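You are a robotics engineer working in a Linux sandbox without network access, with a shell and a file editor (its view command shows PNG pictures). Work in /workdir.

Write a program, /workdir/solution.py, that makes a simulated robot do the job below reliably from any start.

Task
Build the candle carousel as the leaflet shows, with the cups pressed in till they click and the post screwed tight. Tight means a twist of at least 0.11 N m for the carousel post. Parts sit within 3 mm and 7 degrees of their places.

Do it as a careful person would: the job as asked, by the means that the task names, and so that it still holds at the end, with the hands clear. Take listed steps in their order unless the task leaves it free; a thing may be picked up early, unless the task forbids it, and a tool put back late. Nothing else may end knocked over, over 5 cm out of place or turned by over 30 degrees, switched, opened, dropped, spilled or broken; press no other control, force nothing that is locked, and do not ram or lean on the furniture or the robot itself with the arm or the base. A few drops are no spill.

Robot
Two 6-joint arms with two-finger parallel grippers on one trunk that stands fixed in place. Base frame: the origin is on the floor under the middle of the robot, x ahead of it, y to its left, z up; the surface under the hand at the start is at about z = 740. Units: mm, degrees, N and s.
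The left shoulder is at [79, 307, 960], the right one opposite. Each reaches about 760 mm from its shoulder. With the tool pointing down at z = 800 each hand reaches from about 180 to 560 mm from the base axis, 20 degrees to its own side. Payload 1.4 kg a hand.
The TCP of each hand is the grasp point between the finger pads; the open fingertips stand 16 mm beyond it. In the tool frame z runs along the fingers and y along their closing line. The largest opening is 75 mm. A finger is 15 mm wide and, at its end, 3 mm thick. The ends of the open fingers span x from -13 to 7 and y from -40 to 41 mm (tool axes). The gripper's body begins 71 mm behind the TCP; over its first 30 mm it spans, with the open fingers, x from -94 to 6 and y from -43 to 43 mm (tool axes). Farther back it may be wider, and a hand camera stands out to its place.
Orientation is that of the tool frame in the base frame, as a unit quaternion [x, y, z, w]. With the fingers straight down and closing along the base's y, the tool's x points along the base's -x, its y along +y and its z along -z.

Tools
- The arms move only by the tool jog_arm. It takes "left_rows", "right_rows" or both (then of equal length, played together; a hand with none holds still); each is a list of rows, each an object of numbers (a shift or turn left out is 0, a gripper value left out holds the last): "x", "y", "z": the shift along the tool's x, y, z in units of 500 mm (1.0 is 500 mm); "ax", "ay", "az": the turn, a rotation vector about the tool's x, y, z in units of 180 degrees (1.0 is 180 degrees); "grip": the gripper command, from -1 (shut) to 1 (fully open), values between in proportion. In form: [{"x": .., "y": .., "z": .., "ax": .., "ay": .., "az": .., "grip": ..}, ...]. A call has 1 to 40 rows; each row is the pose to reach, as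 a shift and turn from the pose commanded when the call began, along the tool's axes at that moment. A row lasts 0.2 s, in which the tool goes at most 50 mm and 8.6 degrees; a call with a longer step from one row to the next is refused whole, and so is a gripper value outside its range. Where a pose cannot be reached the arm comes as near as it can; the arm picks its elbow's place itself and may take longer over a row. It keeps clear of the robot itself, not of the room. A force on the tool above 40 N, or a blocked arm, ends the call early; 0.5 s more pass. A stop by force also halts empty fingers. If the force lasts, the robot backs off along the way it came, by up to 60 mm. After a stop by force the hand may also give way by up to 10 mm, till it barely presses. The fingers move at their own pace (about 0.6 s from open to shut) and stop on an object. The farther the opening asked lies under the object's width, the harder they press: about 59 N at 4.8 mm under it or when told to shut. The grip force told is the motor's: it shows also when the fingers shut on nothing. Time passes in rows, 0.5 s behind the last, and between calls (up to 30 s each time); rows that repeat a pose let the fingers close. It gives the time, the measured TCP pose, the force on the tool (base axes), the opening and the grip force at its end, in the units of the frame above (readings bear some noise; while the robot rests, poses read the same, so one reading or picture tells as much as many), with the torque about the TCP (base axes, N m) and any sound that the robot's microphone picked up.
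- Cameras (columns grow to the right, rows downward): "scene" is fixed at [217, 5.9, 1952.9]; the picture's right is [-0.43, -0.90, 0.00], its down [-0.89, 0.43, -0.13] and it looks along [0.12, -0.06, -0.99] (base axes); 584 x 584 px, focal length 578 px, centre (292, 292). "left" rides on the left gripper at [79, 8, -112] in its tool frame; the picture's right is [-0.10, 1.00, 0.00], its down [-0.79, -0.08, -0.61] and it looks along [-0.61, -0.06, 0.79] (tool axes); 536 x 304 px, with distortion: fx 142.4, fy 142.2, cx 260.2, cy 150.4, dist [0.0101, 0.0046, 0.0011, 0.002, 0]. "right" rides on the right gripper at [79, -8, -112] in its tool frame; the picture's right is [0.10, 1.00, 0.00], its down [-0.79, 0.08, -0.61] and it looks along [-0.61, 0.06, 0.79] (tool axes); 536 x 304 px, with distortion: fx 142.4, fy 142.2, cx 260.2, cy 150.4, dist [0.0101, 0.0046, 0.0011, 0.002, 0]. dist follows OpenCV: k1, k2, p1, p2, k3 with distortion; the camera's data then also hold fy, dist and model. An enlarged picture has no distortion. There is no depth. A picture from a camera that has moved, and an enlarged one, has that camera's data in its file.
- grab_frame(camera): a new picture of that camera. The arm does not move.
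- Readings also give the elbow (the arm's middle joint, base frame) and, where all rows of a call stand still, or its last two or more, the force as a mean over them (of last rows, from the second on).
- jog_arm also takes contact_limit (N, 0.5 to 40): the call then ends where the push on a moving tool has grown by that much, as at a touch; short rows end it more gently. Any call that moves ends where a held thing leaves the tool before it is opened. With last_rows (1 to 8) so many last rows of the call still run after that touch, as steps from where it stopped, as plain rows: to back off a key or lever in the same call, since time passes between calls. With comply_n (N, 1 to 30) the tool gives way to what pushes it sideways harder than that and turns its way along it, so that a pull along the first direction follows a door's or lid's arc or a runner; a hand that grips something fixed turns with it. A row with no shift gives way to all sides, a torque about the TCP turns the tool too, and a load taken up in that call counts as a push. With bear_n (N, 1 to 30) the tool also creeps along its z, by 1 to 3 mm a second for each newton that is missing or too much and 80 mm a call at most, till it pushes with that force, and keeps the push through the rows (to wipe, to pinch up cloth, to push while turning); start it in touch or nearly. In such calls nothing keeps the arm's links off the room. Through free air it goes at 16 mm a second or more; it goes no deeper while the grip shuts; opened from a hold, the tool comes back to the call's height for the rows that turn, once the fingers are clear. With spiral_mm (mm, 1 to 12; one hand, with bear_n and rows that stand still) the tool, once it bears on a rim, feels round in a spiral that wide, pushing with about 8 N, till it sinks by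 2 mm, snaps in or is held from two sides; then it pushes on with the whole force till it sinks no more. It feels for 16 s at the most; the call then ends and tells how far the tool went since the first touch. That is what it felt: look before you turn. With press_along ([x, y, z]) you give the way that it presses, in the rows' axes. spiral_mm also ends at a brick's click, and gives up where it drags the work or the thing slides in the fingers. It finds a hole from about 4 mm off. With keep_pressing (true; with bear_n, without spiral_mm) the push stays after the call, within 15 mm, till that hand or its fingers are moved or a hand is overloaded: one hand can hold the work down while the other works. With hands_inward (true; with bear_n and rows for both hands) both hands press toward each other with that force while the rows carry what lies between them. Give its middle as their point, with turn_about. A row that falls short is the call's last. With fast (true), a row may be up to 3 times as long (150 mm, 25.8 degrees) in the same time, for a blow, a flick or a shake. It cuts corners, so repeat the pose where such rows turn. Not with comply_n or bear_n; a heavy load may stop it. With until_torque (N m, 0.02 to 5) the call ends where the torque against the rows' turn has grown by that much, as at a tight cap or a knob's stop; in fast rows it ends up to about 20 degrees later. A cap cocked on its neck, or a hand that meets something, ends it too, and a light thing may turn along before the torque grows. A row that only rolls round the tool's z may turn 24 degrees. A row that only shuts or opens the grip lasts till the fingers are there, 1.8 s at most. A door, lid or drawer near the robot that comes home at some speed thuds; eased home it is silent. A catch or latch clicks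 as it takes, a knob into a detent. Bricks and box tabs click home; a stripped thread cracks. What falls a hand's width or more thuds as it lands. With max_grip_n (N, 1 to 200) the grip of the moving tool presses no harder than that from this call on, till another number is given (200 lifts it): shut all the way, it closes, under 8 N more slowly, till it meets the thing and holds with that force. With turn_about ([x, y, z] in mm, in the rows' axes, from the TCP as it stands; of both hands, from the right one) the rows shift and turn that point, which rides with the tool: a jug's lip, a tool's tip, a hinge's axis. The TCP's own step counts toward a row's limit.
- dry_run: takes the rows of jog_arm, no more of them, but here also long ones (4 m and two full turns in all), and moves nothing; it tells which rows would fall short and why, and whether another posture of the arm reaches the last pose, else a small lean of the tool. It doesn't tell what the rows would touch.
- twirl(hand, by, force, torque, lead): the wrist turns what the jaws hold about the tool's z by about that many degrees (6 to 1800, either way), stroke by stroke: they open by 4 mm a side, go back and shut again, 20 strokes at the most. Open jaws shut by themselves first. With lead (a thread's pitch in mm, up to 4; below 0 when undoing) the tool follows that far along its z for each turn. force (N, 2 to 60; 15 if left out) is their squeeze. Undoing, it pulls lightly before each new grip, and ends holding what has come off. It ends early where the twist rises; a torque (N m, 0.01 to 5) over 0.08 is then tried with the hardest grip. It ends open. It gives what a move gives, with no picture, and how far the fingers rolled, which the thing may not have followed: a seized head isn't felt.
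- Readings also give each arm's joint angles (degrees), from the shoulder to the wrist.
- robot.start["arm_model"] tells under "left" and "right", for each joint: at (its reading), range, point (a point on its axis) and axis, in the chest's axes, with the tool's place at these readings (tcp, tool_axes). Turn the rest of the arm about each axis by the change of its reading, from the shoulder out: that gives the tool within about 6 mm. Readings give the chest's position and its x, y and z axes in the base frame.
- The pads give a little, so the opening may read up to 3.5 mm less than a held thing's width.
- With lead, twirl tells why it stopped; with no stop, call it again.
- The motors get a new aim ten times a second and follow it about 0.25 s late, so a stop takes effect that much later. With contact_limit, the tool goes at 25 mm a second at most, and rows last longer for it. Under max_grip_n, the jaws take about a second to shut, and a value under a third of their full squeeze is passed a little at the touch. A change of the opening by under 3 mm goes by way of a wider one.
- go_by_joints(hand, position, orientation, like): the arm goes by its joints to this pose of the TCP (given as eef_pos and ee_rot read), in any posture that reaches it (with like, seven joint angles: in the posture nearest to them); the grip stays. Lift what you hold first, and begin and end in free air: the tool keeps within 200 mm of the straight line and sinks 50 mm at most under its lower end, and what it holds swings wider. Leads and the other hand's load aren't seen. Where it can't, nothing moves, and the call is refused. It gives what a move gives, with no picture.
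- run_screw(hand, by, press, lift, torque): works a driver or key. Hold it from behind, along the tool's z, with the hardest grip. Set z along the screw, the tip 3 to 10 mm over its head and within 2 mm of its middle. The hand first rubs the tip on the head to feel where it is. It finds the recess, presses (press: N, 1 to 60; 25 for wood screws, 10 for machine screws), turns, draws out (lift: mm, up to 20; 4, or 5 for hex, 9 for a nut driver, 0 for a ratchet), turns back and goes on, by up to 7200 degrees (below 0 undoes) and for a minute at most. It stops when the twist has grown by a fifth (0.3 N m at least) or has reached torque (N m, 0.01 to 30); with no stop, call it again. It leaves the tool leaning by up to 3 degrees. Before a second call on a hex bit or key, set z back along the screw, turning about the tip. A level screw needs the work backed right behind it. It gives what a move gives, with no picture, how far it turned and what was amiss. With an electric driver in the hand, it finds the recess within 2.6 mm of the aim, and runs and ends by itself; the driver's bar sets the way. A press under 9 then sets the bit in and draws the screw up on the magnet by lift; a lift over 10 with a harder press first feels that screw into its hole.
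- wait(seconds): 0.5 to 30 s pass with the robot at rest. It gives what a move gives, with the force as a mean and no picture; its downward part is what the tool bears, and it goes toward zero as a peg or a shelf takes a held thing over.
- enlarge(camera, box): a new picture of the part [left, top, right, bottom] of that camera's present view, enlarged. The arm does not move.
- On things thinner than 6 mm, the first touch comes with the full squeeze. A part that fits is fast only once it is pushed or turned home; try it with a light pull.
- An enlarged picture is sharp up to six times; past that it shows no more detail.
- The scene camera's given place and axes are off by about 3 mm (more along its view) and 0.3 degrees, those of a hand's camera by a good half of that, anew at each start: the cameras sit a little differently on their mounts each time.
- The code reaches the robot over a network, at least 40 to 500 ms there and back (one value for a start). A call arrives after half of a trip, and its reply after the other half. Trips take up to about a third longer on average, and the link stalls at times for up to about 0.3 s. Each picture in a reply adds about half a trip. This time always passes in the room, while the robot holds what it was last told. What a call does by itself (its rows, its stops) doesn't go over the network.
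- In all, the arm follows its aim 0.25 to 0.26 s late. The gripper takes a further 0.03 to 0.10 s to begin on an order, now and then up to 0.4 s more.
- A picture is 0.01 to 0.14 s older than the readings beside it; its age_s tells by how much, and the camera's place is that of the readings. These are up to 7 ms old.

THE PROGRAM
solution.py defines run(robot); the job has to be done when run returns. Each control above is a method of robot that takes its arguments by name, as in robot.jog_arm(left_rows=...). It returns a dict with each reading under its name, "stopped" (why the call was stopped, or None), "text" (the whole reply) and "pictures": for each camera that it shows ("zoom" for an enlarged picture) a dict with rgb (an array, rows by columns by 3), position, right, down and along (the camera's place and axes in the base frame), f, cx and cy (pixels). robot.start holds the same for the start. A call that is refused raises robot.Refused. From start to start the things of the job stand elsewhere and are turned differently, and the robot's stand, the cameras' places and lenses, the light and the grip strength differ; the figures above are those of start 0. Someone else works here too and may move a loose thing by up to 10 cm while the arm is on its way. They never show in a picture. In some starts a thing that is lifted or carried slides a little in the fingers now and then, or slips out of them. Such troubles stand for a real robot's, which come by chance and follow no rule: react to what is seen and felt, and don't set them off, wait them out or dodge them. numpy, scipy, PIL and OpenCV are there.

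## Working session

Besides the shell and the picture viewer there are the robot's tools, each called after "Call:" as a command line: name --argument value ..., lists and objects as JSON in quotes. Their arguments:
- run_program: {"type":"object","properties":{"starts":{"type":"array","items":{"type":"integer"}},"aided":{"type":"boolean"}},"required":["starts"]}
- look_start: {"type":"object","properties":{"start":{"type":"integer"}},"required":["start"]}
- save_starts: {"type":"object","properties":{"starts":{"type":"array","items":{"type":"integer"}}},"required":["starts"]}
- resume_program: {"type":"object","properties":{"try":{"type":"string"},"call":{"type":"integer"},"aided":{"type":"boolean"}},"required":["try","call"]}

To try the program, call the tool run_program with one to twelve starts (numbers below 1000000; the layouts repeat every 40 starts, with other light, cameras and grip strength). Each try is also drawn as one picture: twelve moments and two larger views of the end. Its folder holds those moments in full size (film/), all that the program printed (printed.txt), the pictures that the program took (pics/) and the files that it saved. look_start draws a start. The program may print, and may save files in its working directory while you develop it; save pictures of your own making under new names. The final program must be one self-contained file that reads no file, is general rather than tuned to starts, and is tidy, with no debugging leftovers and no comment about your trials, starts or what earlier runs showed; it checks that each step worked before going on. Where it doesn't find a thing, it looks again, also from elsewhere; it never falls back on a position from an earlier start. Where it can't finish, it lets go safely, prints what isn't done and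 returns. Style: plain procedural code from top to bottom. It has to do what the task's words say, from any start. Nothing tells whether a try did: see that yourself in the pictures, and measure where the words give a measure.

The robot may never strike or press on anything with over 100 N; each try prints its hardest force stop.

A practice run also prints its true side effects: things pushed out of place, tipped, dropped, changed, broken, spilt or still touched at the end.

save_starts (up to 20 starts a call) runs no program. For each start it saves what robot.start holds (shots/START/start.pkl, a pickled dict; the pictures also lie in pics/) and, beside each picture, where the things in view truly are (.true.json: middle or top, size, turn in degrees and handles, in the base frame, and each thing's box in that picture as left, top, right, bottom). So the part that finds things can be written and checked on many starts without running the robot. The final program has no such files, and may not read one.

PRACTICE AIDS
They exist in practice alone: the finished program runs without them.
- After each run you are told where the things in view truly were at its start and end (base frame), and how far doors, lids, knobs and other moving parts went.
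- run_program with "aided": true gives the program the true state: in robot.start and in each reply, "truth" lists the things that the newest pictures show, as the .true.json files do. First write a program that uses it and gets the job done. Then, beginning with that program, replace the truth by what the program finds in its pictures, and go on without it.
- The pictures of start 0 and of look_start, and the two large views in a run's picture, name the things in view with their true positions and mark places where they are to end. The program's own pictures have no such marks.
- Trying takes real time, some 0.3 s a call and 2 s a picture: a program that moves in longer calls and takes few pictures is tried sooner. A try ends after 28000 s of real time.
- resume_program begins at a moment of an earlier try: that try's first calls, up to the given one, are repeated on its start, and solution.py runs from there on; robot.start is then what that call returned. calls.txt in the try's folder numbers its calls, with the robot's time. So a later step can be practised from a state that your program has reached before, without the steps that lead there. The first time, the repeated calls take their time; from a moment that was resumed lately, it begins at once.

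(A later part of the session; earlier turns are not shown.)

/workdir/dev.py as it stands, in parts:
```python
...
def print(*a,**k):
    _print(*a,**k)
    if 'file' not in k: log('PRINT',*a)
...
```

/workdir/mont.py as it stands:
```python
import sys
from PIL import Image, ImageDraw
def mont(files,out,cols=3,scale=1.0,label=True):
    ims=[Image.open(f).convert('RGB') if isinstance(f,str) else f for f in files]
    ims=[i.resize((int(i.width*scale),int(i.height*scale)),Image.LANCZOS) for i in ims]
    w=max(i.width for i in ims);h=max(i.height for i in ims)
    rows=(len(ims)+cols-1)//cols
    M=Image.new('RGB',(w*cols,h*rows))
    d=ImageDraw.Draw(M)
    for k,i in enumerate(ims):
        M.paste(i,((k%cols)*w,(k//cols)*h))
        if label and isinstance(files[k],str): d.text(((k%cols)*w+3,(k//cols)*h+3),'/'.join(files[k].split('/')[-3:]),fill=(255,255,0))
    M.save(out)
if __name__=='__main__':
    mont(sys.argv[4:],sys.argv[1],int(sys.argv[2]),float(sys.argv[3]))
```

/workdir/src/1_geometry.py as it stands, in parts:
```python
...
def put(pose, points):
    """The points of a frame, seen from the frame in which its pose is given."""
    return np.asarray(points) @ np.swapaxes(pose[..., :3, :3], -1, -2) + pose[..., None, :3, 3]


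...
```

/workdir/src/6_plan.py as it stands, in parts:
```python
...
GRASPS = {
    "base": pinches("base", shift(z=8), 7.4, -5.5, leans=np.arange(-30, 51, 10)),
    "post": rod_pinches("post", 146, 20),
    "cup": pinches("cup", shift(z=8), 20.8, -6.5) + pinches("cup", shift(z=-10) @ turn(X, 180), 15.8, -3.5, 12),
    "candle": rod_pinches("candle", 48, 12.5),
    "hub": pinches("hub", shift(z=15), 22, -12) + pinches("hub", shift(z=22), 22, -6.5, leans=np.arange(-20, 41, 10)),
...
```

```bash
cd /workdir; cat src/8_job.py dev.py ex.py off.py sm.sh ed.py
```

```text
# ---------------------------------------------------------------- the job

def carry_carousel():
    """Take the carousel to where the arms work better, if there is such a place and it is seen to be free."""
    base, seen = all_of("base")[0], []
    while plan := plan_carry(base):
        hand, grasp, width, hover, goal = plan
        near = [thing for thing in others(base, *seen) if thing["kind"] in PARTS and not thing["on"]
                and norm((middle_of(thing) - goal[:3, 3])[:2]) < 220]
        for thing in near:
            inspect(thing)
        seen += near
        if not near:
            log('carry', hand, base["pose"][:2, 3], goal[:2, 3], tilt_of(grasp))  # DEV
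            state["carousel goal"] = goal
            pick(hand, base, grasp, width, hover)
            deliver(hand)
            return


def deliver(hand):
    """Take what is in the hand to its seat and see that it sits there, or put it on the table."""
    part = state[hand]["load"]
    goal, seat = (state["carousel goal"], None) if part["kind"] == "base" else plan_delivery(hand)
    if seat is None:
        set_down(hand, goal)
        part["unsure"] = True
        return
    insert(hand, goal, *seat)
    if part["done"] and not part["fast"] and not sits_well(hand, part):
        come_loose(part)
        raise Trouble(f"the {part['kind']} does not sit well")


def advance(kind):
    """Do the next thing toward building in the parts of this kind."""
    base = all_of("base")[0]
    inspected = [thing for thing in things if thing["unsure"] and not is_held(thing)]
    for thing in inspected:
        inspect(thing)
    for hand in HANDS:
        if state[hand]["load"]:
            return deliver(hand)
    waiting = [part for part in all_of(kind) if not part["done"]]
    if not free_seats(kind):
        return None
    if not waiting:
        state["fallen"].add(kind)
        if not find_all({kind: len(all_of(kind)) + 1}, table_pictures(0)):
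            raise Trouble(f"a {kind} was not found")
        return None
    part = state["part"] = min(waiting, key=lambda part: (part["failures"] // 2, -part["moves"],
                                                          norm(middle_of(part) - middle_of(base))))
    if kind == "post" and part["on"] is base:
        return screw(part)
    if not done_of("hub") and state["carried for"].count(kind) < 1 + part["failures"] // 2:
        state["carried for"].append(kind)
        return carry_carousel()
    if not any(part is thing for thing in inspected):
        inspect(part)
    hand, grasp, width, degrees = plan_pick(part)
    if degrees:
        turn_hub(all_of("hub")[0], degrees)
        hand, grasp, width, _ = plan_pick(part)
    pick(hand, part, grasp, width, HOVER[kind])
    return deliver(hand)


def is_held(thing):
    return any(state[hand]["load"] is root_of(thing) for hand in HANDS)


def recover():
    """After a mishap: take the push off, note a part that has slipped out, and get the hands up and clear."""
    call("wait", seconds=2)
    for hand in HANDS:
        arm = state[hand]
        part = arm["load"]
        relax(hand)
        if part and not holds(hand):
            relocate(part, load_pose(hand))
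            relocate(part, shift(z=TABLE - corners_of(part)[:, 2].min()) @ part["pose"])
            state["fallen"].add(part["kind"])
            part["unsure"], arm["load"] = True, None
        if not arm["load"] and arm["top"] is not None:
            unclasp(hand)
        rise(hand)


def attempt(step, *arguments):
    """Take a step; tells whether it went without a mishap."""
    try:
        step(*arguments)
        return True
    except (Trouble, state["robot"].Refused) as trouble:
        state["last trouble"] = str(trouble)
        log('TROUBLE', trouble)  # DEV
        return False


def build(kind):
    """Build in all parts of one kind; tells whether that worked."""
    mishaps = 0
    for _ in range(12 + 12 * PARTS[kind]["count"]):
        if len(done_of(kind)) == PARTS[kind]["count"] or not free_seats(kind) or mishaps > 8:
            break
        before = len(done_of(kind))
        if not attempt(advance, kind):
            mishaps += 1
            state["part"]["failures"] += 1
            attempt(recover)
        mishaps *= len(done_of(kind)) <= before
        checkpoint(kind)  # DEV
    return len(done_of(kind)) == PARTS[kind]["count"]


def review():
    """Look the loosely sitting parts over once more; those that are out of place are to do again."""
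    hub = all_of("hub")[0]
    inspect(hub)
    for part in done_of("vane") + done_of("hub") + done_of("candle"):
        hand = min(HANDS, key=lambda hand: norm(tool_of(hand)[:3, 3] - middle_of(hub)))
        if part["done"] and not sits_well(hand, part):
            come_loose(part)


def clear_hand(hand):
    """Put down what the hand still holds, and take it out of the way."""
    arm = state[hand]
    part = arm["load"]
    if part and part["kind"] == "base":
        set_down(hand, state["carousel goal"])
    elif part:
        poses = table_poses(part).reshape(-1, 4, 4)
        costs, tools = rate_grasps(hand, part["kind"], [(inv(arm["in hand"]), arm["width"])], poses, others(part))
        set_down(hand, tools[costs.argmin(), 0] @ arm["in hand"])
    park(hand)


def run(robot):
    set_up(robot)
    if attempt(survey):
        for _ in range(3):
            if not all(build(kind) for kind in PARTS):
                break
            if attempt(review) and all(len(done_of(kind)) == part["count"] for kind, part in PARTS.items()):
                break
    for hand in HANDS:
        if not attempt(clear_hand, hand):
            attempt(recover)
            attempt(clear_hand, hand)
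    missing = [f"{part['count'] - len(done_of(kind))} x {kind}" for kind, part in PARTS.items()
               if len(done_of(kind)) < part["count"]]
    print(f"Not built in: {', '.join(missing)} ({state['last trouble']})." if missing else "The carousel is built.")


# ======== development hooks (not part of the solution)
import pickle as _pk, time as _tm, traceback as _tb, os as _os
np.set_printoptions(precision=2,suppress=True,linewidth=170)
_L=open('dev.txt','w');_D=dict(n=0,calls=0,truth={},rec=[],t0=_tm.time());_os.makedirs('ov',exist_ok=True)
def log(*a): print(f"[{_D['calls']}]",*a,file=_L,flush=True)
_print=print
def print(*a,**k):
    _print(*a,**k)
    if 'file' not in k: log('PRINT',*a)
class _Robot:
    def __init__(s,r): s.r=r;s.start=r.start;s.Refused=r.Refused;_D['truth0']=r.start.get('truth')
    def __getattr__(s,n):
        def f(**k):
            _D['calls']+=1;r=getattr(s.r,n)(**k)
            if r.get('truth'): _D['truth']=r['truth']
            if r.get('stopped'): log('STOP',n,r['stopped'])
            t=r['text']
            if n!='enlarge':
                ex=[l for l in t.split('\n') if not any(l.startswith(x) for x in('time','left_','right_','chest','left joints','right joints'))]
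                if ex: log('TEXT',n,' | '.join(ex)[:400])
            return r
        return f
_develop=develop
def develop(camera,raw):
    p=_develop(camera,raw);p['rgb']=raw['rgb'];p['id']=_D['calls'];p['cam']=camera
    _pk.dump({k:v for k,v in p.items() if k not in('shares','lab','rgb','hidden')}|dict(hidden=cv2.imencode('.png',p['hidden'])[1],things=[(t['kind'],t['pose']) for t in things],tone=state['table tone',camera],truth=_D['truth']),open(f"ov/{p['id']:04d}.pkl",'wb'))
    return p
def overlay(picture,items,name,around=()):
    im=picture['rgb'].copy()
    for model,pose in items:
        index,outline,_=visible_edges(model,pose,picture,around)
        for (u,v),o in zip(project(picture,put(pose,model['point'][index])),outline):
            im[int(v),int(u)]=(0,255,0) if o else (255,0,255)
    cv2.putText(im,name,(3,im.shape[0]-6),0,.5,(255,255,0));cv2.imwrite(f"ov/{name.split()[0]}.png",im[...,::-1])
_recognise=recognise
def recognise(kind,picture,place,*a,**k):
    pose,q=_recognise(kind,picture,place,*a,**k);_D['n']+=1
    log('recognise',kind,'pic',picture['id'],place.round(),'q %.2f'%q,'' if pose is None else (put(pose,[MODELS[kind]['middle']])[0].round(1),Rotation.from_matrix(pose[:3,:3]).as_euler('ZYX',degrees=True).round()),'t%.0f'%(_tm.time()-_D['t0']))
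    if pose is not None: overlay(picture,[(MODELS[kind],pose)],f"{picture['id']:04d}_{_D['n']}_{kind.replace(' ','')} {q:.2f}")
    return pose,q
_solve=solve_offsets
def solve_offsets(base):
    _solve(base);log('offsets',state['left']['offsets'],state['left']['root'].round(1),state['right']['offsets'],state['right']['root'].round(1),base['pose'][:2,3],'%.1f'%yaw_of(base['pose']))
_calcam=calibrate_camera
def calibrate_camera(hand):
    r=_calcam(hand);log('mount',hand,r,state[hand]['told mount'][:3,3],state[hand]['mount'][:3,3]);return r
_NAMES={'base':'carousel base','candle':'small red candle','hub':'rotor hub','vane':'rotor vane','cup':'candle cup','post':'carousel post'}
def dump_things(truth=None):
    for t in things:
        m=middle_of(t);o=''
        c=[x for x in (truth or _D['truth0'] or []) if x['name']==_NAMES.get(t['kind'],t['kind'])]
        if c: x=min(c,key=lambda x:norm(m-x['centre']));o=f"err {m-x['centre']} true yaw {x['yaw']} tilt {x['tilt']}"
        log('THING',t['kind'],m.round(1),Rotation.from_matrix(t['pose'][:3,:3]).as_euler('ZYX',degrees=True).round(),'done' if t['done'] else '',o)
def checkpoint(name): _pk.dump(({k:v for k,v in state.items() if k!='robot'},things,state['robot'].start),open(f"cp{_D['calls']}.pkl",'wb'));log('CHECKPOINT',name,'t %.0f'%state['reading']['time'],'real %.0f'%(_tm.time()-_D['t0']))
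_survey=survey
def survey():
    r=_survey();dump_things();log('table',state['table'].ravel());checkpoint('survey');return r
_fit=fit
def _watch(f,*a,**k):
    global fit
    best=[]
    def g(m,gu,p,*x,**kk):
        r=_fit(m,gu,p,*x,**kk);best.append((r[1],r[0],p,m));return r
    fit=g
    try: return f(*a,**k),best,None
    except Trouble as e: return None,best,e
    finally: fit=_fit
_find=find
def find(thing,picture,*a,**k):
    old=thing['pose'];pose,q=_find(thing,picture,*a,**k);_D['n']+=1;kind=thing['kind'].replace(' ','')
    log('see',kind,'q %.2f'%q,'at',pose[:3,3].round(1),Rotation.from_matrix(pose[:3,:3]).as_euler('ZYX',degrees=True).round(1),'d',(pose-old)[:3,3].round(1),'rot %.1f'%norm(as_step(inv(old)@pose)[3:]))
    overlay(picture,[(MODELS[thing['kind']],pose)],f"{picture['id']:04d}_{_D['n']}_{kind} {q:.2f}",others(thing));return pose,q
_sight_load=sight_load
def sight_load(hand):
    a=state[hand];old=a['in hand'];r,best,e=_watch(_sight_load,hand)
    if best:
        q,pose,p,m=max([best[0]]+[(b[0]-.03,*b[1:]) for b in best[1:]],key=lambda b:b[0]);_D['n']+=1
        log('load',a['load']['kind'],'q %.2f first %.2f'%(q,best[0][0]),'change',as_step(shift(z=-10)@a['in hand']@inv(old)@shift(z=10)).round(1),'w',opening_of(hand));overlay(p,[(m,pose)],f"{p['id']:04d}_{_D['n']}_load {q:.2f}")
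    if e: raise e
_follow=follow
def follow(hand,path,*a,**k):
    q0=joints_of(hand);s0=state[hand]['slack'].copy();r=_follow(hand,path,*a,**k);path=[q0,*path]
    _D['rec'].append((hand,q0,np.array(path[-1]),s0,state[hand]['slack'].copy(),joints_of(hand),_D['calls'],len(path)));_pk.dump(_D['rec'],open('moves.pkl','wb'))
    if _D.get('moves'): log('MOVE want',path[-1]-q0,'miss',joints_of(hand)-path[-1],'mm',(tool_of(hand)-tool_at(hand,path[-1]))[:3,3])
    return r
def resume(robot,f):
    s,t,start=_pk.load(open(f,'rb'));state.clear();state.update(s,robot=robot,reading=robot.start if 'left_eef_pos' in robot.start else s['reading']);things[:]=t;robot.start=start
    for h in HANDS: state[h].setdefault('push',np.zeros(6));state[h].setdefault('force',None)
    for t in things:
        for k,v in dict(failures=0,seat=None,unsure=False,moves=0,views=[],fast=t['done'] and t['kind'] in('post','cup')).items(): t.setdefault(k,v)
    for h in HANDS: state[h].setdefault('top',None)
    for k,v in {'clicks':0,'carried for':[],'last trouble':'','part':things[0]}.items(): state.setdefault(k,v)
    things[0]['done']=True
    state.setdefault('table seen',np.array([[200.,state['table'][0,1]],[state['table'][1,0]-100,state['table'][1,1]]]))
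    _D['calls']=int(f.split('cp')[-1][:-4])
def rd(hand,tag=''):
    r=state['reading'];log('READ',tag,tool_of(hand)[:3,3],'F',r[hand+'_contact_force'],'T',r[hand+'_torque'],'w',r[hand+'_grip_width'],r[hand+'_grasp_force'])
_run=run
def run(robot):
    robot=_Robot(robot)
    try: globals().get('experiment',_run)(robot)
    except Exception: log(_tb.format_exc());_print(_tb.format_exc()[-600:])
    log('END real %.0f s cpu %.0f s'%(_tm.time()-_D['t0'],_tm.process_time()),'rss',__import__('resource').getrusage(0).ru_maxrss//1000)
def go_on(robot,f):
    global set_up,survey
    set_up=lambda r:resume(r,f)
    survey=lambda:True
    _run(robot)
"""offline harness: loads the sources without run()"""
import glob,pickle,json,time,os,sys
for _f in sorted(glob.glob('/workdir/src/[0-9]*.py')): exec(compile(open(_f).read(),_f,'exec'))
np.set_printoptions(precision=2,suppress=True,linewidth=170)
class Fake:
    def __init__(s,start): s.start=start
def set_joints(hand,q):
    q=q-state[hand]['offsets'];state['reading']=dict(state['reading']);state['reading'][hand+'_joint angles']=np.insert(q,2,0);state['reading'][hand+'_eef_pos']=tool_at(hand,q)[:3,3]
def fake_start(n):
    set_up(Fake(pickle.load(open(f'/workdir/shots/{n}/start.pkl','rb'))))
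    for h in HANDS: set_joints(h,joints_for(h, shift(300, 390 * SIDE[h], 1060) @ pointing(20 * SIDE[h], 20)))
def load_checkpoint(f):
    s,t,start=pickle.load(open(f,'rb'));state.clear();state.update(s,robot=Fake(start));things[:]=t
def load_pic(run,i,set_things=True):
    p=pickle.load(open(f'{run}/ov/{i:04d}.pkl','rb'));L=sorted(glob.glob(f'{run}/ov/*.pkl'));k=L.index(f'{run}/ov/{i:04d}.pkl')-len(L);rgb=cv2.imread(sorted(glob.glob(f'{run}/pics/*_zoom.png'),key=lambda f:int(os.path.basename(f).split('_')[0]))[k])[...,::-1].copy()
    state['table tone',p['cam']]=p['tone'];p['rgb']=rgb;p['hidden']=cv2.imdecode(p['hidden'],0);p['shares']=colour_shares(p['cam'],rgb)
    p['lab']=cv2.GaussianBlur(cv2.cvtColor(rgb.astype(np.float32)/255,cv2.COLOR_RGB2Lab),(0,0),0.8)
    if set_things: things.clear();[add_thing(*t) for t in p['things']]
    return p
from PIL import Image
from mont import mont
def draw(picture,items,k=1,around=()):
    im=cv2.resize(picture['rgb'],None,fx=k,fy=k,interpolation=cv2.INTER_CUBIC)
    for model,pose in items:
        index,outline,_=visible_edges(model,pose,picture,around)
        for (u,v),o in zip(project(picture,put(pose,model['point'][index]))*k,outline): im[int(v),int(u)]=(0,255,0) if o else (255,0,255)
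    return Image.fromarray(im)
def euler(T): return Rotation.from_matrix(T[:3,:3]).as_euler('ZYX',degrees=True)
def log(*a): print(*a)
#!/bin/bash
# sm.sh run-glob : short summary of runs
for d in "$@"; do echo "== $d"; grep -E "TROUBLE|STOP|^\[[0-9]+\] (plan|carry|END|PRINT|Traceback|table cost)|Error" $d/dev.txt | grep -v "torque grew" | sed -E 's/best pick.*turn/turn/' | cut -c1-${W:-130}; done
def sub(f,old,new):
    f='/workdir/src/'+f if '/' not in f else f
    s=open(f).read();assert s.count(old)==1,(f,old,s.count(old));open(f,'w').write(s.replace(old,new))
def between(f,a,b,new):
    f='/workdir/src/'+f if '/' not in f else f
    s=open(f).read();assert s.count(a)==1,(f,a,s.count(a));i=s.index(a);j=s.index(b,i+1) if b else len(s);open(f,'w').write(s[:i]+new+s[j:])
```

```bash
cd /workdir; W=150 ./sm.sh runs/033_start9 runs/033_start3 | cut -c1-140; grep -c . runs/033_start9/calls.txt; awk '{print $2}' runs/033_start9/calls.txt | sort | uniq -c | sort -rn | head; head -5 runs/033_start9/calls.txt | cut -c1-200; grep CHECKPOINT runs/033_start9/dev.txt | awk '{printf "%s %s t%s r%s; ", $1,$3,$5,$7}'
```

```text
== runs/033_start9
[68] carry right [413.77 -80.06] [300. -20.] 180.0
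[92] plan post left 6 pick 1 onward 2 finish 2 turn 0.0 tilts 10 10
[257] plan cup right 3 pick 4 onward 9 finish 9 turn 0.0 tilts 20 20
[286] plan cup left 6 pick 1 onward 5 finish 5 turn 0.0 tilts 10 10
[350] plan cup left 5 pick 0 onward 3 finish 3 turn 0.0 tilts 0 0
[394] plan cup left 3 pick 7 onward 10 finish 10 turn 0.0 tilts 20 20
[425] plan candle left 5 pick 0 onward 0 finish 0 turn 0.0 tilts 0 0
[461] plan candle left 5 pick 0 onward 1 finish 1 turn 0.0 tilts 0 0
[494] plan candle left 5 pick 0 onward 2 finish 2 turn 0.0 tilts 2 0
[532] plan candle left 3 pick 4 onward 6 finish 6 turn 0.0 tilts 20 20
[565] plan hub right 3 pick 3 onward 12 finish 12 turn 0.0 tilts 20 20
[601] plan vane left 54 pick 31 onward 39 finish 39 turn 15.0 tilts 36 40
[615] plan vane left 54 pick 31 onward 31 finish 31 turn 0.0 tilts 36 40
[651] plan vane right 52 pick 8 onward 51 finish 51 turn -60.0 tilts 21 55
[668] plan vane right 52 pick 8 onward 41 finish 41 turn 0.0 tilts 21 55
[699] plan vane right 10 pick 0 onward 91 finish 163 turn 0 tilts 4 75
[710] table cost 91.0 onward 63.0 [ 288.17 -385.13  746.2 ] 0.0 77.0
[719] plan vane right 5 pick 13 onward 49 finish 49 turn 0.0 tilts 38 38
[775] plan vane right 52 pick 9 onward 50 finish 50 turn -30.0 tilts 21 55
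[789] plan vane right 52 pick 9 onward 41 finish 41 turn 0.0 tilts 21 55
[818] plan vane right 52 pick 10 onward 51 finish 51 turn 60.0 tilts 21 55
[832] plan vane right 52 pick 10 onward 41 finish 41 turn 0.0 tilts 21 55
[859] plan vane right 14 pick 21 onward 130 finish inf turn 0 tilts 30 105
[873] table cost 137.0 onward 86.0 [ 351.66 -506.07  746.2 ] 160.0 77.0
[882] plan vane right 5 pick 13 onward 61 finish 61 turn 120.0 tilts 38 38
[898] plan vane right 5 pick 12 onward 51 finish 51 turn 0.0 tilts 38 38
[972] PRINT The carousel is built.
[972] END real 2659 s cpu 326 s rss 335
== runs/033_start3
[70] carry right [494.43 -19.79] [460.  40.] 169.99999999999997
[96] plan post left 1 pick 19 onward 16 finish 16 turn 0.0 tilts 40 40
[293] plan cup left 5 pick 0 onward 5 finish 5 turn 0.0 tilts 0 0
[325] plan cup left 5 pick 0 onward 5 finish 5 turn 0.0 tilts 1 0
[356] plan cup left 4 pick 2 onward 9 finish 9 turn 0.0 tilts 11 10
[383] plan cup left 4 pick 1 onward 16 finish 16 turn 0.0 tilts 11 10
[432] carry left [458.1   41.39] [320. 160.] 159.99999999999997
[454] plan candle left 4 pick 4 onward 1 finish 1 turn 0.0 tilts 10 10
[493] plan candle left 4 pick 4 onward 1 finish 1 turn 0.0 tilts 11 10
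[525] plan candle left 5 pick 3 onward 2 finish 2 turn 0.0 tilts 0 0
[564] plan candle left 5 pick 2 onward 2 finish 2 turn 0.0 tilts 3 0
[592] plan hub right 1 pick 13 onward 18 finish 18 turn 0.0 tilts 40 40
[627] plan vane right 52 pick 26 onward 61 finish 61 turn 0.0 tilts 21 55
[682] plan vane right 41 pick 1 onward 84 finish inf turn 0 tilts 5 77
[692] table cost 84.0 onward 58.0 [ 398.92 -104.39  746.2 ] 40.0 77.0
[701] plan vane left 52 pick 8 onward 50 finish 50 turn -30.0 tilts 21 55
[716] plan vane left 52 pick 8 onward 40 finish 40 turn 0.0 tilts 21 55
[751] plan vane left 52 pick 9 onward 51 finish 51 turn 60.0 tilts 21 55
[766] plan vane left 52 pick 9 onward 42 finish 42 turn 0.0 tilts 21 55
[803] plan vane right 52 pick 8 onward 55 finish 55 turn 150.0 tilts 21 55
[821] plan vane right 52 pick 8 onward 51 finish 51 turn 45.0 tilts 21 55
[833] table cost 93.0 onward 60.0 [ 370.58 -230.45  746.2 ] 100.0 77.0
[842] plan vane right 52 pick 8 onward 51 finish 51 turn 45.0 tilts 21 55
[857] plan vane right 52 pick 8 onward 41 finish 41 turn 0.0 tilts 21 55
[889] plan vane right 93 pick 7 onward 96 finish inf turn 0 tilts 20 78
[901] table cost 97.0 onward 61.0 [ 348.53 -470.13  746.2 ] 60.0 77.0
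[912] plan vane right 52 pick 8 onward 51 finish 51 turn 60.0 tilts 21 55
[927] plan vane right 52 pick 8 onward 41 finish 41 turn 0.0 tilts 21 55
[960] plan vane right 40 pick 35 onward 107 finish inf turn 0 tilts 10 77
[971] TROUBLE out of the arm's reach
[972] table cost 107.0 onward 78.0 [259.64 -95.   746.2 ] -60.0 77.0
[981] plan vane left 5 pick 16 onward 51 finish 51 turn 0.0 tilts 39 38
[1054] PRINT The carousel is built.
[1054] END real 2823 s cpu 393 s rss 349
972
      1 998.5
      1 998.2
      1 996.3
      1 994.7
      1 994.4
      1 992.3
      1 990.2
      1 989.8
      1 986.5
      1 985.7
1 1.3 s jog_arm
2 2.8 s jog_arm
3 4.7 s jog_arm
4 7.6 s jog_arm
5 8.6 s jog_arm
[65] survey t168 r175; [87] post t212 r207; [124] post t271 r270; [255] post t612 r600; [255] cup t612 r600; [283] cup t658 r643; [348] cup t762 r803; [392] cup t833 r928; [423] cup t888 r1015; [423] candle t888 r1015; [459] candle t938 r1088; [492] candle t985 r1144; [530] candle t1039 r1209; [562] candle t1086 r1270; [562] hub t1086 r1270; [599] hub t1153 r1356; [648] vane t1262 r1492; [697] vane t1372 r1638; [717] vane t1428 r1715; [773] vane t1520 r1849; [816] vane t1614 r1999; [857] vane t1714 r2196; [880] vane t1778 r2315; [935] vane t1893 r2548; 
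```

```bash
cd /workdir; cat /tmp/p6.py; cat tr.py; python tr.py 8 | cut -c1-170; ls shots/8 shots/8/pics; du -sh runs; df -h . | tail -1
```

```text
exec(open('/workdir/off.py').read())
def truth(s):
    T={}
    for c in ['scene','left','right']:
        for t in json.load(open(f'/workdir/shots/{s}/pics/000_{c}.true.json'))['things']: T[(t['name'],tuple(t['centre']))]=t
    return list(T.values())
def layout(s):
    fake_start(s);state['floor']=TABLE;state['wall']=700;state['table seen']=np.array([[200.,-650],[850,550]])
    for t in truth(s):
        c=np.array(t['centre']);n=t['name']
        if n=='carousel base': add_thing('base',shift(*c[:2],760)@turn(Z,t['yaw']+45))['done']=True
        if n=='rotor hub': add_thing('hub',shift(*c[:2],757))
        if n=='candle cup': add_thing('cup',shift(*c[:2],752))
        if n=='small red candle': add_thing('candle',shift(*c[:2],748))
        if n=='rotor vane':
            way={76:0,77:0,75:0,144:2,145:2}.get(round(t['tilt']))
            if way is None: continue
            p=turn(Z,t['yaw'])@RESTING['vane'][way][0];m=put(p,[(32,0,5.3)])[0];add_thing('vane',shift(*(c-m)[:2])@p)
if __name__=='__main__':
  for s in map(int,sys.argv[1:]):
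    layout(s)
    if not all_of('base'): print(s,'no base');continue
    base=all_of('base')[0];r=plan_carry(base);print('START',s,base['pose'][:2,3],r and (r[0],r[3][:2,3]))
    if r: relocate(base,r[3])
    add_thing('post',base['pose'].copy(),base)['done']=True
    things[:]=[t for t in things if t['kind'] not in('cup','candle')]
    r=plan_carry(base);print('   then',r and (r[0],r[3][:2,3]))
    if r: relocate(base,r[3])
    things[:]=[t for t in things if t['kind']!='hub'];add_thing('hub',base['pose']@shift(z=179),base)['done']=True
    for p in all_of('vane'):
        print('  d %.0f yaw %.0f'%(norm(p['pose'][:2,3]-[60,-300]),yaw_of(p['pose'])),end=' ')
        try: plan_pick(p)
        except Trouble as e: print(e)
import json,sys
for s in sys.argv[1:]:
    T={}
    for c in ['scene','left','right']:
        for t in json.load(open(f'shots/{s}/pics/000_{c}.true.json'))['things']:
            T[(t['name'],tuple(t['centre']))]=t
    print('start',s, json.load(open(f'shots/{s}/pics/000_scene.json'))['position'])
    by={}
    for k,t in T.items(): by.setdefault(t['name'],[]).append(t)
    for n,l in by.items():
        print('  ',n,l[0]['size'],' '.join('(%d,%d,%d y%d t%d)'%(*t['centre'],t['yaw'],t['tilt']) for t in l))
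start 8 [-63.7, -786.2, 1235.3]
   carousel base [180.0, 180.0, 33.0] (448,-1,756 y-89 t0)
   small red candle [13.0, 13.0, 81.0] (488,333,788 y-92 t0) (486,293,788 y-92 t0) (484,253,788 y-92 t0) (482,213,788 y-92 t0)
   rotor hub [88.0, 88.0, 44.0] (269,-196,762 y163 t0)
   rotor vane [80.0, 32.0, 35.0] (352,-408,750 y-64 t76) (440,-196,763 y-160 t35) (563,-145,750 y-43 t76) (539,-334,750 y-127 t76) (551,-410,750 y-4 t76) (280,-77,750 y67
   candle cup [36.0, 36.0, 28.0] (388,279,754 y-83 t0) (376,140,754 y111 t0) (429,482,754 y28 t0) (576,258,754 y88 t0)
shots/8:
pics
start.pkl

shots/8/pics:
000_left.json
000_left.png
000_left.true.json
000_right.json
000_right.png
000_right.true.json
000_scene.json
000_scene.png
000_scene.true.json
2.2G	runs
/dev/vda        252G  3.7G   78G   5% /
```

```bash
cd /workdir; python - <<'E'
import json
for s in range(20):
    T={}
    for c in ['scene','left','right']:
        for t in json.load(open(f'shots/{s}/pics/000_{c}.true.json'))['things']: T[(t['name'],tuple(t['centre']))]=t
    by={}
    for t in T.values(): by.setdefault(t['name'].split()[-1] if t['name']!='small red candle' else 'candle',[]).append(t)
    o=[]
    for n in ('base','hub','candle','cup','vane','rack'):
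        l=by.get(n,[])
        if n=='candle': l=l[:1]+l[-1:]
        o.append(n[0:2]+':'+' '.join('%d,%d'%tuple(t['centre'][:2])+('t%d'%t['tilt'] if t['tilt'] not in(0,76,77,75) else '') for t in l))
    print(s,' | '.join(o))
print(set(t['name'] for t in T.values()))
E
for d in runs/033_start*; do grep -E "THING (candle rack|vane rack|leaflet)|\] table " $d/dev.txt | sed -E 's/err.*//' | cut -d' ' -f2- | tr -s ' ' | tr '\n' ';'; echo; done
```

```text
0 ba:369,-172 | hu:326,-535 | ca:451,220 413,107 | cu:284,120 606,-103 645,92 589,-170 | va:504,-337t3 423,-615 554,-455 611,-288 366,-365 573,-609 | ra:
1 ba:519,-109 | hu:355,-152 | ca:529,286 537,166 | cu:412,120 545,40 660,207 661,53 | va:587,-273 629,-374 564,-581 460,-531 444,-402 366,-468 | ra:
2 ba:533,-10 | hu:382,-216 | ca:570,358 574,238 | cu:370,196 336,302 483,331 342,407 | va:612,-206 590,-409 362,-114 572,-328t3 427,-419 468,-305 | ra:
3 ba:496,-19 | hu:356,-396 | ca:538,381 583,269 | cu:439,164 431,322 317,260 401,428 | va:591,-444 298,-12 584,-343 322,-94 315,-188 530,-198 | ra:
4 ba:407,-97 | hu:258,-343 | ca:443,262 419,145 | cu:275,188 523,263 432,396 242,-214 | va:290,-470 203,-10 479,-313 377,-630 481,-424 404,-541t3 | ra:
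5 ba:475,-22 | hu:432,-245 | ca:554,312 523,196 | cu:630,309 423,365 590,386 333,98 | va:428,-368 658,-44 619,-243 552,-375t3 435,-451 586,-526 | ra:
6 ba:405,-140 | hu:336,-355 | ca:554,213 551,93 | cu:253,279 443,266 382,289 240,42 | va:453,-325t3 522,-398 525,-487 343,-580 274,-462 500,-629 | ra:
7 ba:522,-61 | hu:332,-371 | ca:493,254 485,134 | cu:324,244 409,154 372,-234 580,288 | va:632,-253 522,-256 533,-613 415,-522 633,-445 633,-553 | ra:
8 ba:448,-1 | hu:269,-196 | ca:488,333 482,213 | cu:388,279 376,140 429,482 576,258 | va:352,-408 440,-196t35 563,-145 539,-334 551,-410 280,-77 | ra:
9 ba:411,-81 | hu:233,-299 | ca:423,278 405,159 | cu:590,232 500,151 220,-135 508,79 | va:371,-232 295,-431 528,-480 362,-496 518,-589 552,-259 | ra:
10 ba:515,-123 | hu:424,-341 | ca:548,276 519,160 | cu:411,62 359,-180 327,54 381,276 | va:637,24 638,-137 463,-556 438,-465 609,-382 564,-577 | ra:
11 ba:441,66 | hu:369,-126 | ca:455,458 453,338 | cu:283,114 574,450 260,42 523,298 | va:591,104 545,-459 547,-137 607,-233 385,-261 549,-318 | ra:
12 ba:389,17 | hu:363,-231 | ca:510,360 510,240 | cu:545,86 591,395 387,367 669,260 | va:607,-44 393,-458 569,-166 508,-306t15 607,-270 530,-423 | ra:
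13 ba:488,-104 | hu:301,-247 | ca:420,232 388,116 | cu:222,224 507,183 536,322 529,97 | va:248,-64 319,-98 468,-595 365,-512 231,-364 561,-435 | ra:
14 ba:414,33 | hu:372,-218 | ca:562,373 549,254 | cu:362,345 384,226 725,259 450,434 | va:613,-212t144 394,-417 623,-67 637,-418 420,-334 485,-456 | ra:
15 ba:405,-68 | hu:209,-241 | ca:325,257 347,139 | cu:174,369 223,285 241,156 190,3 | va:227,-411 509,-376 364,-235 343,-582 251,-488 500,-494 | ra:
16 ba:358,5 | hu:230,-296 | ca:427,338 431,218 | cu:274,242 490,78 188,193 251,-155 | va:253,-398 353,-555 408,-399 489,-394 509,-319 379,-466t3 | ra:
17 ba:594,56 | hu:394,-86 | ca:498,402 450,292 | cu:317,45 637,327 691,495 329,300 | va:423,67 529,-444 630,-108 648,-334 577,-251 421,-251 | ra:
18 ba:488,-84 | hu:423,-247 | ca:571,254 548,137 | cu:482,365 313,335 635,-19 320,70 | va:382,-364 483,-410 462,-516 603,-367 617,-462 655,-211 | ra:
19 ba:413,-74 | hu:271,-253 | ca:440,334 446,214 | cu:349,364 357,248 225,237 233,-50 | va:549,-356 386,59 324,-400 545,-139 401,-559 552,-404 | ra:
{'candle cup', 'carousel base', 'rotor hub', 'rotor vane', 'small red candle'}
THING leaflet [840. -80. 872.5] [0. 0. 0.] ;THING candle rack [418.3 140.5 747. ] [-109. 0. -1.] ;THING vane rack [ 472.3 -473. 749. ] [89. 1. -0.] ;table [ 170. -800. 1004. 468.];table cost 68.0 onward 3.0 [260. 80. 752.] 0.0 0.0;table cost 94.0 onward 59.0 [ 359.52 -312.23 746.2 ] 80.0 77.0;table cost inf onward 63.0 [268.17 114.87 746.2 ] 0.0 77.0;table cost inf onward 63.0 [268.17 114.87 746.2 ] 0.0 77.0;table cost inf onward 63.0 [268.17 114.87 746.2 ] 0.0 77.0;table cost inf onward 63.0 [268.17 114.87 746.2 ] 0.0 77.0;table cost inf onward 63.0 [268.17 114.87 746.2 ] 0.0 77.0;table cost inf onward 63.0 [268.17 114.87 746.2 ] 0.0 77.0;table cost inf onward 63.0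 [268.17 114.87 746.2 ] 0.0 77.0;table cost inf onward 63.0 [268.17 114.87 746.2 ] 0.0 77.0;table cost inf onward 63.0 [268.17 114.87 746.2 ] 0.0 77.0;
THING leaflet [887.6 -45.5 872.5] [4. 0. 0.] ;THING candle rack [532.9 211.9 751.5] [-85. 0. 0.] ;THING vane rack [ 537.2 -386.6 750.3] [92. -1. -0.] ;table [ 170. -720. 1068. 540.];
THING leaflet [875.9 77.2 872.5] [2. 0. 0.] ;THING candle rack [458.2 321.3 752.3] [-114. -1. -1.] ;THING vane rack [ 517.2 -254.3 751. ] [89. 1. -0.] ;table [ 170. -588. 1052. 668.];table cost 99.0 onward 4.0 [420. 160. 752.] 0.0 0.0;table cost 102.0 onward 71.0 [ 336.92 -162.27 752. ] 40.0 25.0;table cost 91.0 onward 59.0 [398.92 -84.39 746.2 ] 40.0 77.0;table cost 107.0 onward 63.0 [308.34 6.07 746.2 ] -20.0 77.0;table cost 89.0 onward 62.0 [311.85 -15.71 746.2 ] 20.0 77.0;table cost 88.0 onward 59.0 [398.92 -84.39 746.2 ] 40.0 77.0;table cost 113.0 onward 63.0 [308.34 6.07 746.2 ] -20.0 77.0;table cost 90.0 onward 59.0 [398.92 -84.39 746.2 ] 40.0 77.0;table cost 117.0 onward 88.0 [360.36 -25. 746.2 ] 120.0 77.0;table cost 120.0 onward 84.0 [328.34 366.07 746.2 ] -20.0 77.0;
THING leaflet [896. -84. 872.5] [0. 0. 0.] ;THING candle rack [574.5 274.4 752. ] [-87. 0. -0.] ;THING vane rack [ 549.9 -303.2 748.8] [98. -1. 0.] ;table [ 170. -636. 1060. 624.];
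THING leaflet [819.6 -54.5 872.5] [-4. 0. 0.] ;THING candle rack [566.7 301.4 752.2] [-68. 0. -0.] ;THING vane rack [ 464.8 -303.8 753.4] [90. -1. -0.] ;table [ 170. -644. 1000. 620.];table cost 84.0 onward 58.0 [ 398.92 -104.39 746.2 ] 40.0 77.0;table cost 93.0 onward 60.0 [ 370.58 -230.45 746.2 ] 100.0 77.0;table cost 97.0 onward 61.0 [ 348.53 -470.13 746.2 ] 60.0 77.0;table cost 107.0 onward 78.0 [259.64 -95. 746.2 ] -60.0 77.0;
THING leaflet [871.9 -38.8 872.5] [2. 0. 0.] ;THING candle rack [520.5 145.3 750. ] [-105. 1. 0.] ;THING vane rack [ 526. -359.6 754.8] [89. 3. 1.] ;table [ 170. -696. 1060. 564.];
THING leaflet [772. 16. 872.5] [0. 0. 0.] ;THING candle rack [479.9 243.3 752.3] [-93. 1. -0.] ;THING vane rack [ 421.1 -388.7 751.3] [87. 0. 0.] ;table [ 152. -652. 948. 616.];table cost 77.0 onward 52.0 [418.92 -4.39 746.2 ] 40.0 77.0;table cost inf onward 62.0 [328.17 274.87 746.2 ] 0.0 77.0;table cost inf onward 62.0 [328.17 274.87 746.2 ] 0.0 77.0;table cost inf onward 62.0 [328.17 274.87 746.2 ] 0.0 77.0;table cost inf onward 62.0 [328.17 274.87 746.2 ] 0.0 77.0;table cost inf onward 62.0 [328.17 274.87 746.2 ] 0.0 77.0;table cost inf onward 62.0 [328.17 274.87 746.2 ] 0.0 77.0;table cost inf onward 62.0 [328.17 274.87 746.2 ] 0.0 77.0;table cost inf onward 62.0 [328.17 274.87 746.2 ] 0.0 77.0;table cost inf onward 62.0 [328.17 274.87 746.2 ] 0.0 77.0;
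THING leaflet [767.6 -93.5 872.5] [4. 0. 0.] ;THING candle rack [407.3 193.1 756.3] [-99. -1. -1.] ;THING vane rack [ 421.5 -400.7 752.9] [90. -0. 1.] ;table [ 160. -740. 956. 524.];table cost 91.0 onward 63.0 [ 288.17 -385.13 746.2 ] 0.0 77.0;table cost 137.0 onward 86.0 [ 351.66 -506.07 746.2 ] 160.0 77.0;
```

```bash
cd /workdir; for d in runs/033_start*; do echo "== $d"; grep -E "pushed vane 4|plan vane|sits vane" $d/dev.txt | sed -E 's/^\[([0-9]+)\] plan vane (l|r)[a-z]+ ([0-9]+).*/\n\1 \2\3:/; s/.*pushed vane 4 height ([-0-9.]+).*/ \1/; s/.*sits vane q ([0-9.]+).*tilt (.*)/ (q\1 t\2)/' | tr -d '\n' | sed -E 's/([0-9]+ [lr][0-9]+:)/\n\1/g' | grep -E ": " | cut -c1-170; echo; done
```

```text
== runs/033_start0
578 r52: -1.8 (q1.00 t5.2)
605 r1: -0.4 (q1.00 t6.2)
634 r52: 6.8 7.
699 r52: 7.6 6.7 8.9 -0.8 (q0.94 t5.6)

== runs/033_start1

== runs/033_start17
641 l52: -1.4 (q1.00 t6.0)
745 l52: -0.4 (q1.00 t5.8)
811 l52: -0.8 (q1.00 t4.8)
915 l52: -0.3 (q1.00 t4.1)
1039 l52: -0.5 (q1.00 t4.9)
1137 l5: -1.5 (q0.96 t4.3) (q1.00 t4.8) (q0.97 t4.0) (q0.99 t4.1) (q1.00 t4.5) (q0.96 t3.7) (q0.98 t4.4)

== runs/033_start2

== runs/033_start3
627 r52: 9.0 8.9 -1.2 (q0.96 t5.6)
716 l52: -1.1 (q1.00 t5.3)
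766 l52: -0.7 (q1.00 t4.8)
857 r52: -0.9 (q0.93 t5.3)
927 r52: -0.2 (q0.94 t3.0)
981 l5: 7.7 -0.3 (q0.98 t3.2) (q0.98 t4.1) (q0.97 t4.1) (q1.00 t4.7) (q1.00 t4.0) (q0.99 t4.3) (q1.00 t3.1)

== runs/033_start5

== runs/033_start8
659 r3: -1.0 (q1.00 t4.0)

== runs/033_start9
615 l54: -1.0 (q1.00 t3.7)
668 r52: -0.2 (q0.99 t5.4)
719 r5: 8.0 7.6 -1.1 (q0.94 t5.1)
789 r52: 0.2 (q0.95 t4.5)
832 r52: 0.0 (q0.92 t2.7)
898 r5: 7.3 -0.8 (q0.97 t4.5) (q1.00 t4.0) (q0.95 t3.5) (q0.95 t4.6) (q0.99 t4.5) (q1.00 t4.7) (q0.97 t3.8)
```

```bash
cd /workdir; awk -F'[][]' '$2>=634 && $2<=740' runs/033_start0/dev.txt | grep -vE "TEXT|recognise" | tr -s ' ' | cut -c1-150 | head -90
```

```text
[634] plan vane right 52 pick 11 onward 41 finish 41 best pick 3 best finish 21 turn 0.0 tilts 21 55
[637] see vane q 0.97 at [ 583.9 -312.2 746.7] [ 25.3 -3.9 -76.2] d [ 0.8 3.1 -0.3] rot 0.5
[640] see vane q 0.98 at [ 583.8 -312.4 745.8] [ 25.3 -4.1 -76.2] d [-0.1 -0.2 -0.9] rot 0.1
[644] load vane q 0.97 first 0.97 change [-1.9 -0.1 -1.1 0.5 0.2 1. ] w 14.7
[644] seat costs [41.]
[647] load vane q 0.95 first 0.95 change [ 0.4 0. -0.4 0.2 0.1 0. ] w 14.7
[648] see hub q 0.74 at [321.5 -82.4 942.5] [73.1 -0.1 0.1] d [ 1.7 -0.2 1.5] rot 1.1
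[650] see hub q 0.72 at [321.9 -82.7 942.4] [73. -0.1 0.1] d [ 0.4 -0.3 -0. ] rot 0.1
[652] load vane q 0.94 first 0.94 change [ 0.1 0.1 -0.1 0.1 -0.1 0. ] w 14.7
[653] see hub q 0.73 at [321.9 -83.3 942.2] [73. -0.1 0.1] d [-0. -0.6 -0.2] rot 0.1
[655] see hub q 0.73 at [322.4 -83.7 942.3] [73. -0.1 0.1] d [ 0.5 -0.4 0.1] rot 0.1
[657] see hub q 0.72 at [322.4 -83.7 942.3] [72.9 -0.1 0.1] d [ 0. -0. 0.] rot 0.1
[659] pushed vane 4 height 6.8 clicks 0 [-3.2, 1.2, 7.6]
[660] pushed vane 7.2 height 6.7 clicks 0 [-0.9, -0.6, 9.0]
[663] load vane q 0.91 first 0.91 change [ 0.1 0. -0.2 0.1 0. -0.1] w 14.7
[664] see hub q 0.69 at [322.5 -83.8 942.5] [77.9 -0.1 0.1] d [ 0.1 -0.1 0.2] rot 5.0
[666] see hub q 0.73 at [322.6 -83.8 942.6] [78.3 -0.1 0.2] d [0.1 0.1 0.1] rot 0.4
[668] pushed vane 4 height 7.0 clicks 0 [-0.9, -3.3, 4.6]
[669] pushed vane 7.2 height 6.7 clicks 0 [-1.5, -2.2, 9.8]
[672] load vane q 0.93 first 0.93 change [ 0.1 0. -0.2 0.1 0. -0. ] w 14.7
[673] see hub q 0.64 at [322.7 -83.6 942.5] [87. -0.1 0.1] d [ 0.1 0.2 -0.2] rot 8.8
[673] TROUBLE out of the arm's reach
[675] CHECKPOINT vane t 1326 real 1610
[675] seat costs [inf]
[675] table cost 94.0 onward 59.0 [ 359.52 -312.23 746.2 ] 80.0 77.0
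[677] load vane q 0.96 first 0.96 change [-0.3 0.9 -0.1 0.7 0.5 0.6] w 14.7
[682] CHECKPOINT vane t 1354 real 1656
[684] plan vane right 52 pick 14 onward 50 finish 50 best pick 5 best finish 21 turn -30.0 tilts 21 55
[687] see hub q 0.71 at [320.6 -80.7 940.7] [88. -0.4 0.3] d [-2.1 2.8 -1.8] rot 1.0
[690] see hub q 0.72 at [320.4 -80.7 940.7] [87.8 -0.5 0.3] d [-0.2 0. 0. ] rot 0.3
[699] see hub q 0.76 at [321.3 -80.4 940.1] [59.3 -0. 0.4] d [ 0.9 0.3 -0.6] rot 1.5
[699] plan vane right 52 pick 10 onward 40 finish 40 best pick 4 best finish 21 turn 0.0 tilts 21 55
[702] see vane q 0.97 at [ 356.7 -312.8 744.9] [ 81.6 -3.5 -75.8] d [ 1.8 -1.4 -1.4] rot 0.6
[705] see vane q 0.97 at [ 356.4 -312.5 745. ] [ 81.5 -3.5 -75.9] d [-0.2 0.3 0.1] rot 0.1
[709] load vane q 0.98 first 0.98 change [-0.3 0.6 -0.5 0.7 -0.6 0.7] w 14.7
[709] seat costs [48.]
[711] load vane q 0.94 first 0.94 change [ 0.4 -0.5 -0.2 -0.3 -0.4 -0.4] w 14.7
[712] see hub q 0.65 at [321.5 -83.6 941.1] [59.4 0.1 0.2] d [ 0.2 -3.2 1. ] rot 0.3
[714] see hub q 0.72 at [321.1 -83.5 941.9] [59.1 0.1 0.2] d [-0.3 0.1 0.8] rot 0.2
[716] load vane q 0.96 first 0.96 change [-0.1 -0.1 0.2 -0.2 -0. -0.1] w 14.7
[717] see hub q 0.69 at [320.7 -83.5 941.8] [58.6 0. 0.1] d [-0.4 0. -0.1] rot 0.5
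[719] see hub q 0.66 at [320.6 -83.5 941.9] [58.6 0.1 0.2] d [-0. 0. 0.1] rot 0.0
[721] see hub q 0.70 at [320.7 -83.5 942. ] [58.6 0.1 0.2] d [0.1 0. 0.1] rot 0.0
[723] pushed vane 4 height 7.6 clicks 0 [-1.2, 0.9, 6.0]
[724] pushed vane 7.2 height 7.4 clicks 0 [-1.2, -1.7, 9.3]
[727] load vane q 0.94 first 0.94 change [-0.1 -0.1 0.1 -0.1 0.1 -0.1] w 14.7
[728] see hub q 0.75 at [321.8 -84.8 942.2] [63.2 -0.1 0.1] d [ 1.1 -1.3 0.2] rot 4.5
[730] see hub q 0.77 at [322. -84.4 942.4] [63.3 -0.1 0.2] d [0.2 0.4 0.2] rot 0.1
[732] see hub q 0.73 at [321.6 -84.2 942.6] [63.4 -0.1 0.2] d [-0.4 0.2 0.2] rot 0.1
[734] pushed vane 4 height 6.7 clicks 0 [-1.0, -0.5, 7.8]
[735] pushed vane 7.2 height 6.9 clicks 0 [-1.5, 0.5, 8.4]
[738] load vane q 0.92 first 0.92 change [-0. -0. 0.1 -0. 0.1 -0.1] w 14.7
[739] see hub q 0.70 at [321.8 -84.7 942.4] [69.8 -0.1 0.2] d [ 0.2 -0.5 -0.2] rot 6.4
```

```bash
cd /workdir; ls runs/033_start0/ov | grep -E "^0(652|657|663|664|673|721|728)_" ; python mont.py /tmp/m.png 2 1.3 $(ls runs/033_start0/ov/0{652,657,664,721}_*png); python - <<'E'
exec(open('/workdir/off.py').read())
for k in (1,3,5,52,54):
    g,w=GRASPS['vane'][k];print(k,w,'pos',g[:3,3],'z',g[:3,2],'y',g[:3,1],'cam',put(g,[(79,0,-112)])[0])
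print(len(GRASPS['vane']))
E
```

```text
0652_261_load.png
0657_264_hub.png
0663_265_load.png
0664_266_hub.png
0673_269_hub.png
0721_284_hub.png
0728_286_hub.png
1 16 pos [ 0.   -7.48 29.42] z [-0.    0.13 -0.99] y [-1.  0.  0.] cam [  -0.   -100.42  130.15]
3 16 pos [ 0.   -9.73 27.78] z [-0.    0.38 -0.92] y [-1.  0.  0.] cam [  -0.   -125.58  101.02]
5 16 pos [ -0.   -11.68  25.53] z [ 0.    0.61 -0.79] y [-1.  0.  0.] cam [  -0.   -142.53   66.29]
52 16 pos [ -0.   -13.29  25.49] z [ 0.    0.82 -0.57] y [ 1. -0. -0.] cam [  0.   -59.73 154.45]
54 16 pos [  0.   -10.59  26.62] z [ 0.    0.64 -0.77] y [ 1. -0. -0.] cam [  0.   -22.07 163.2 ]
101
```

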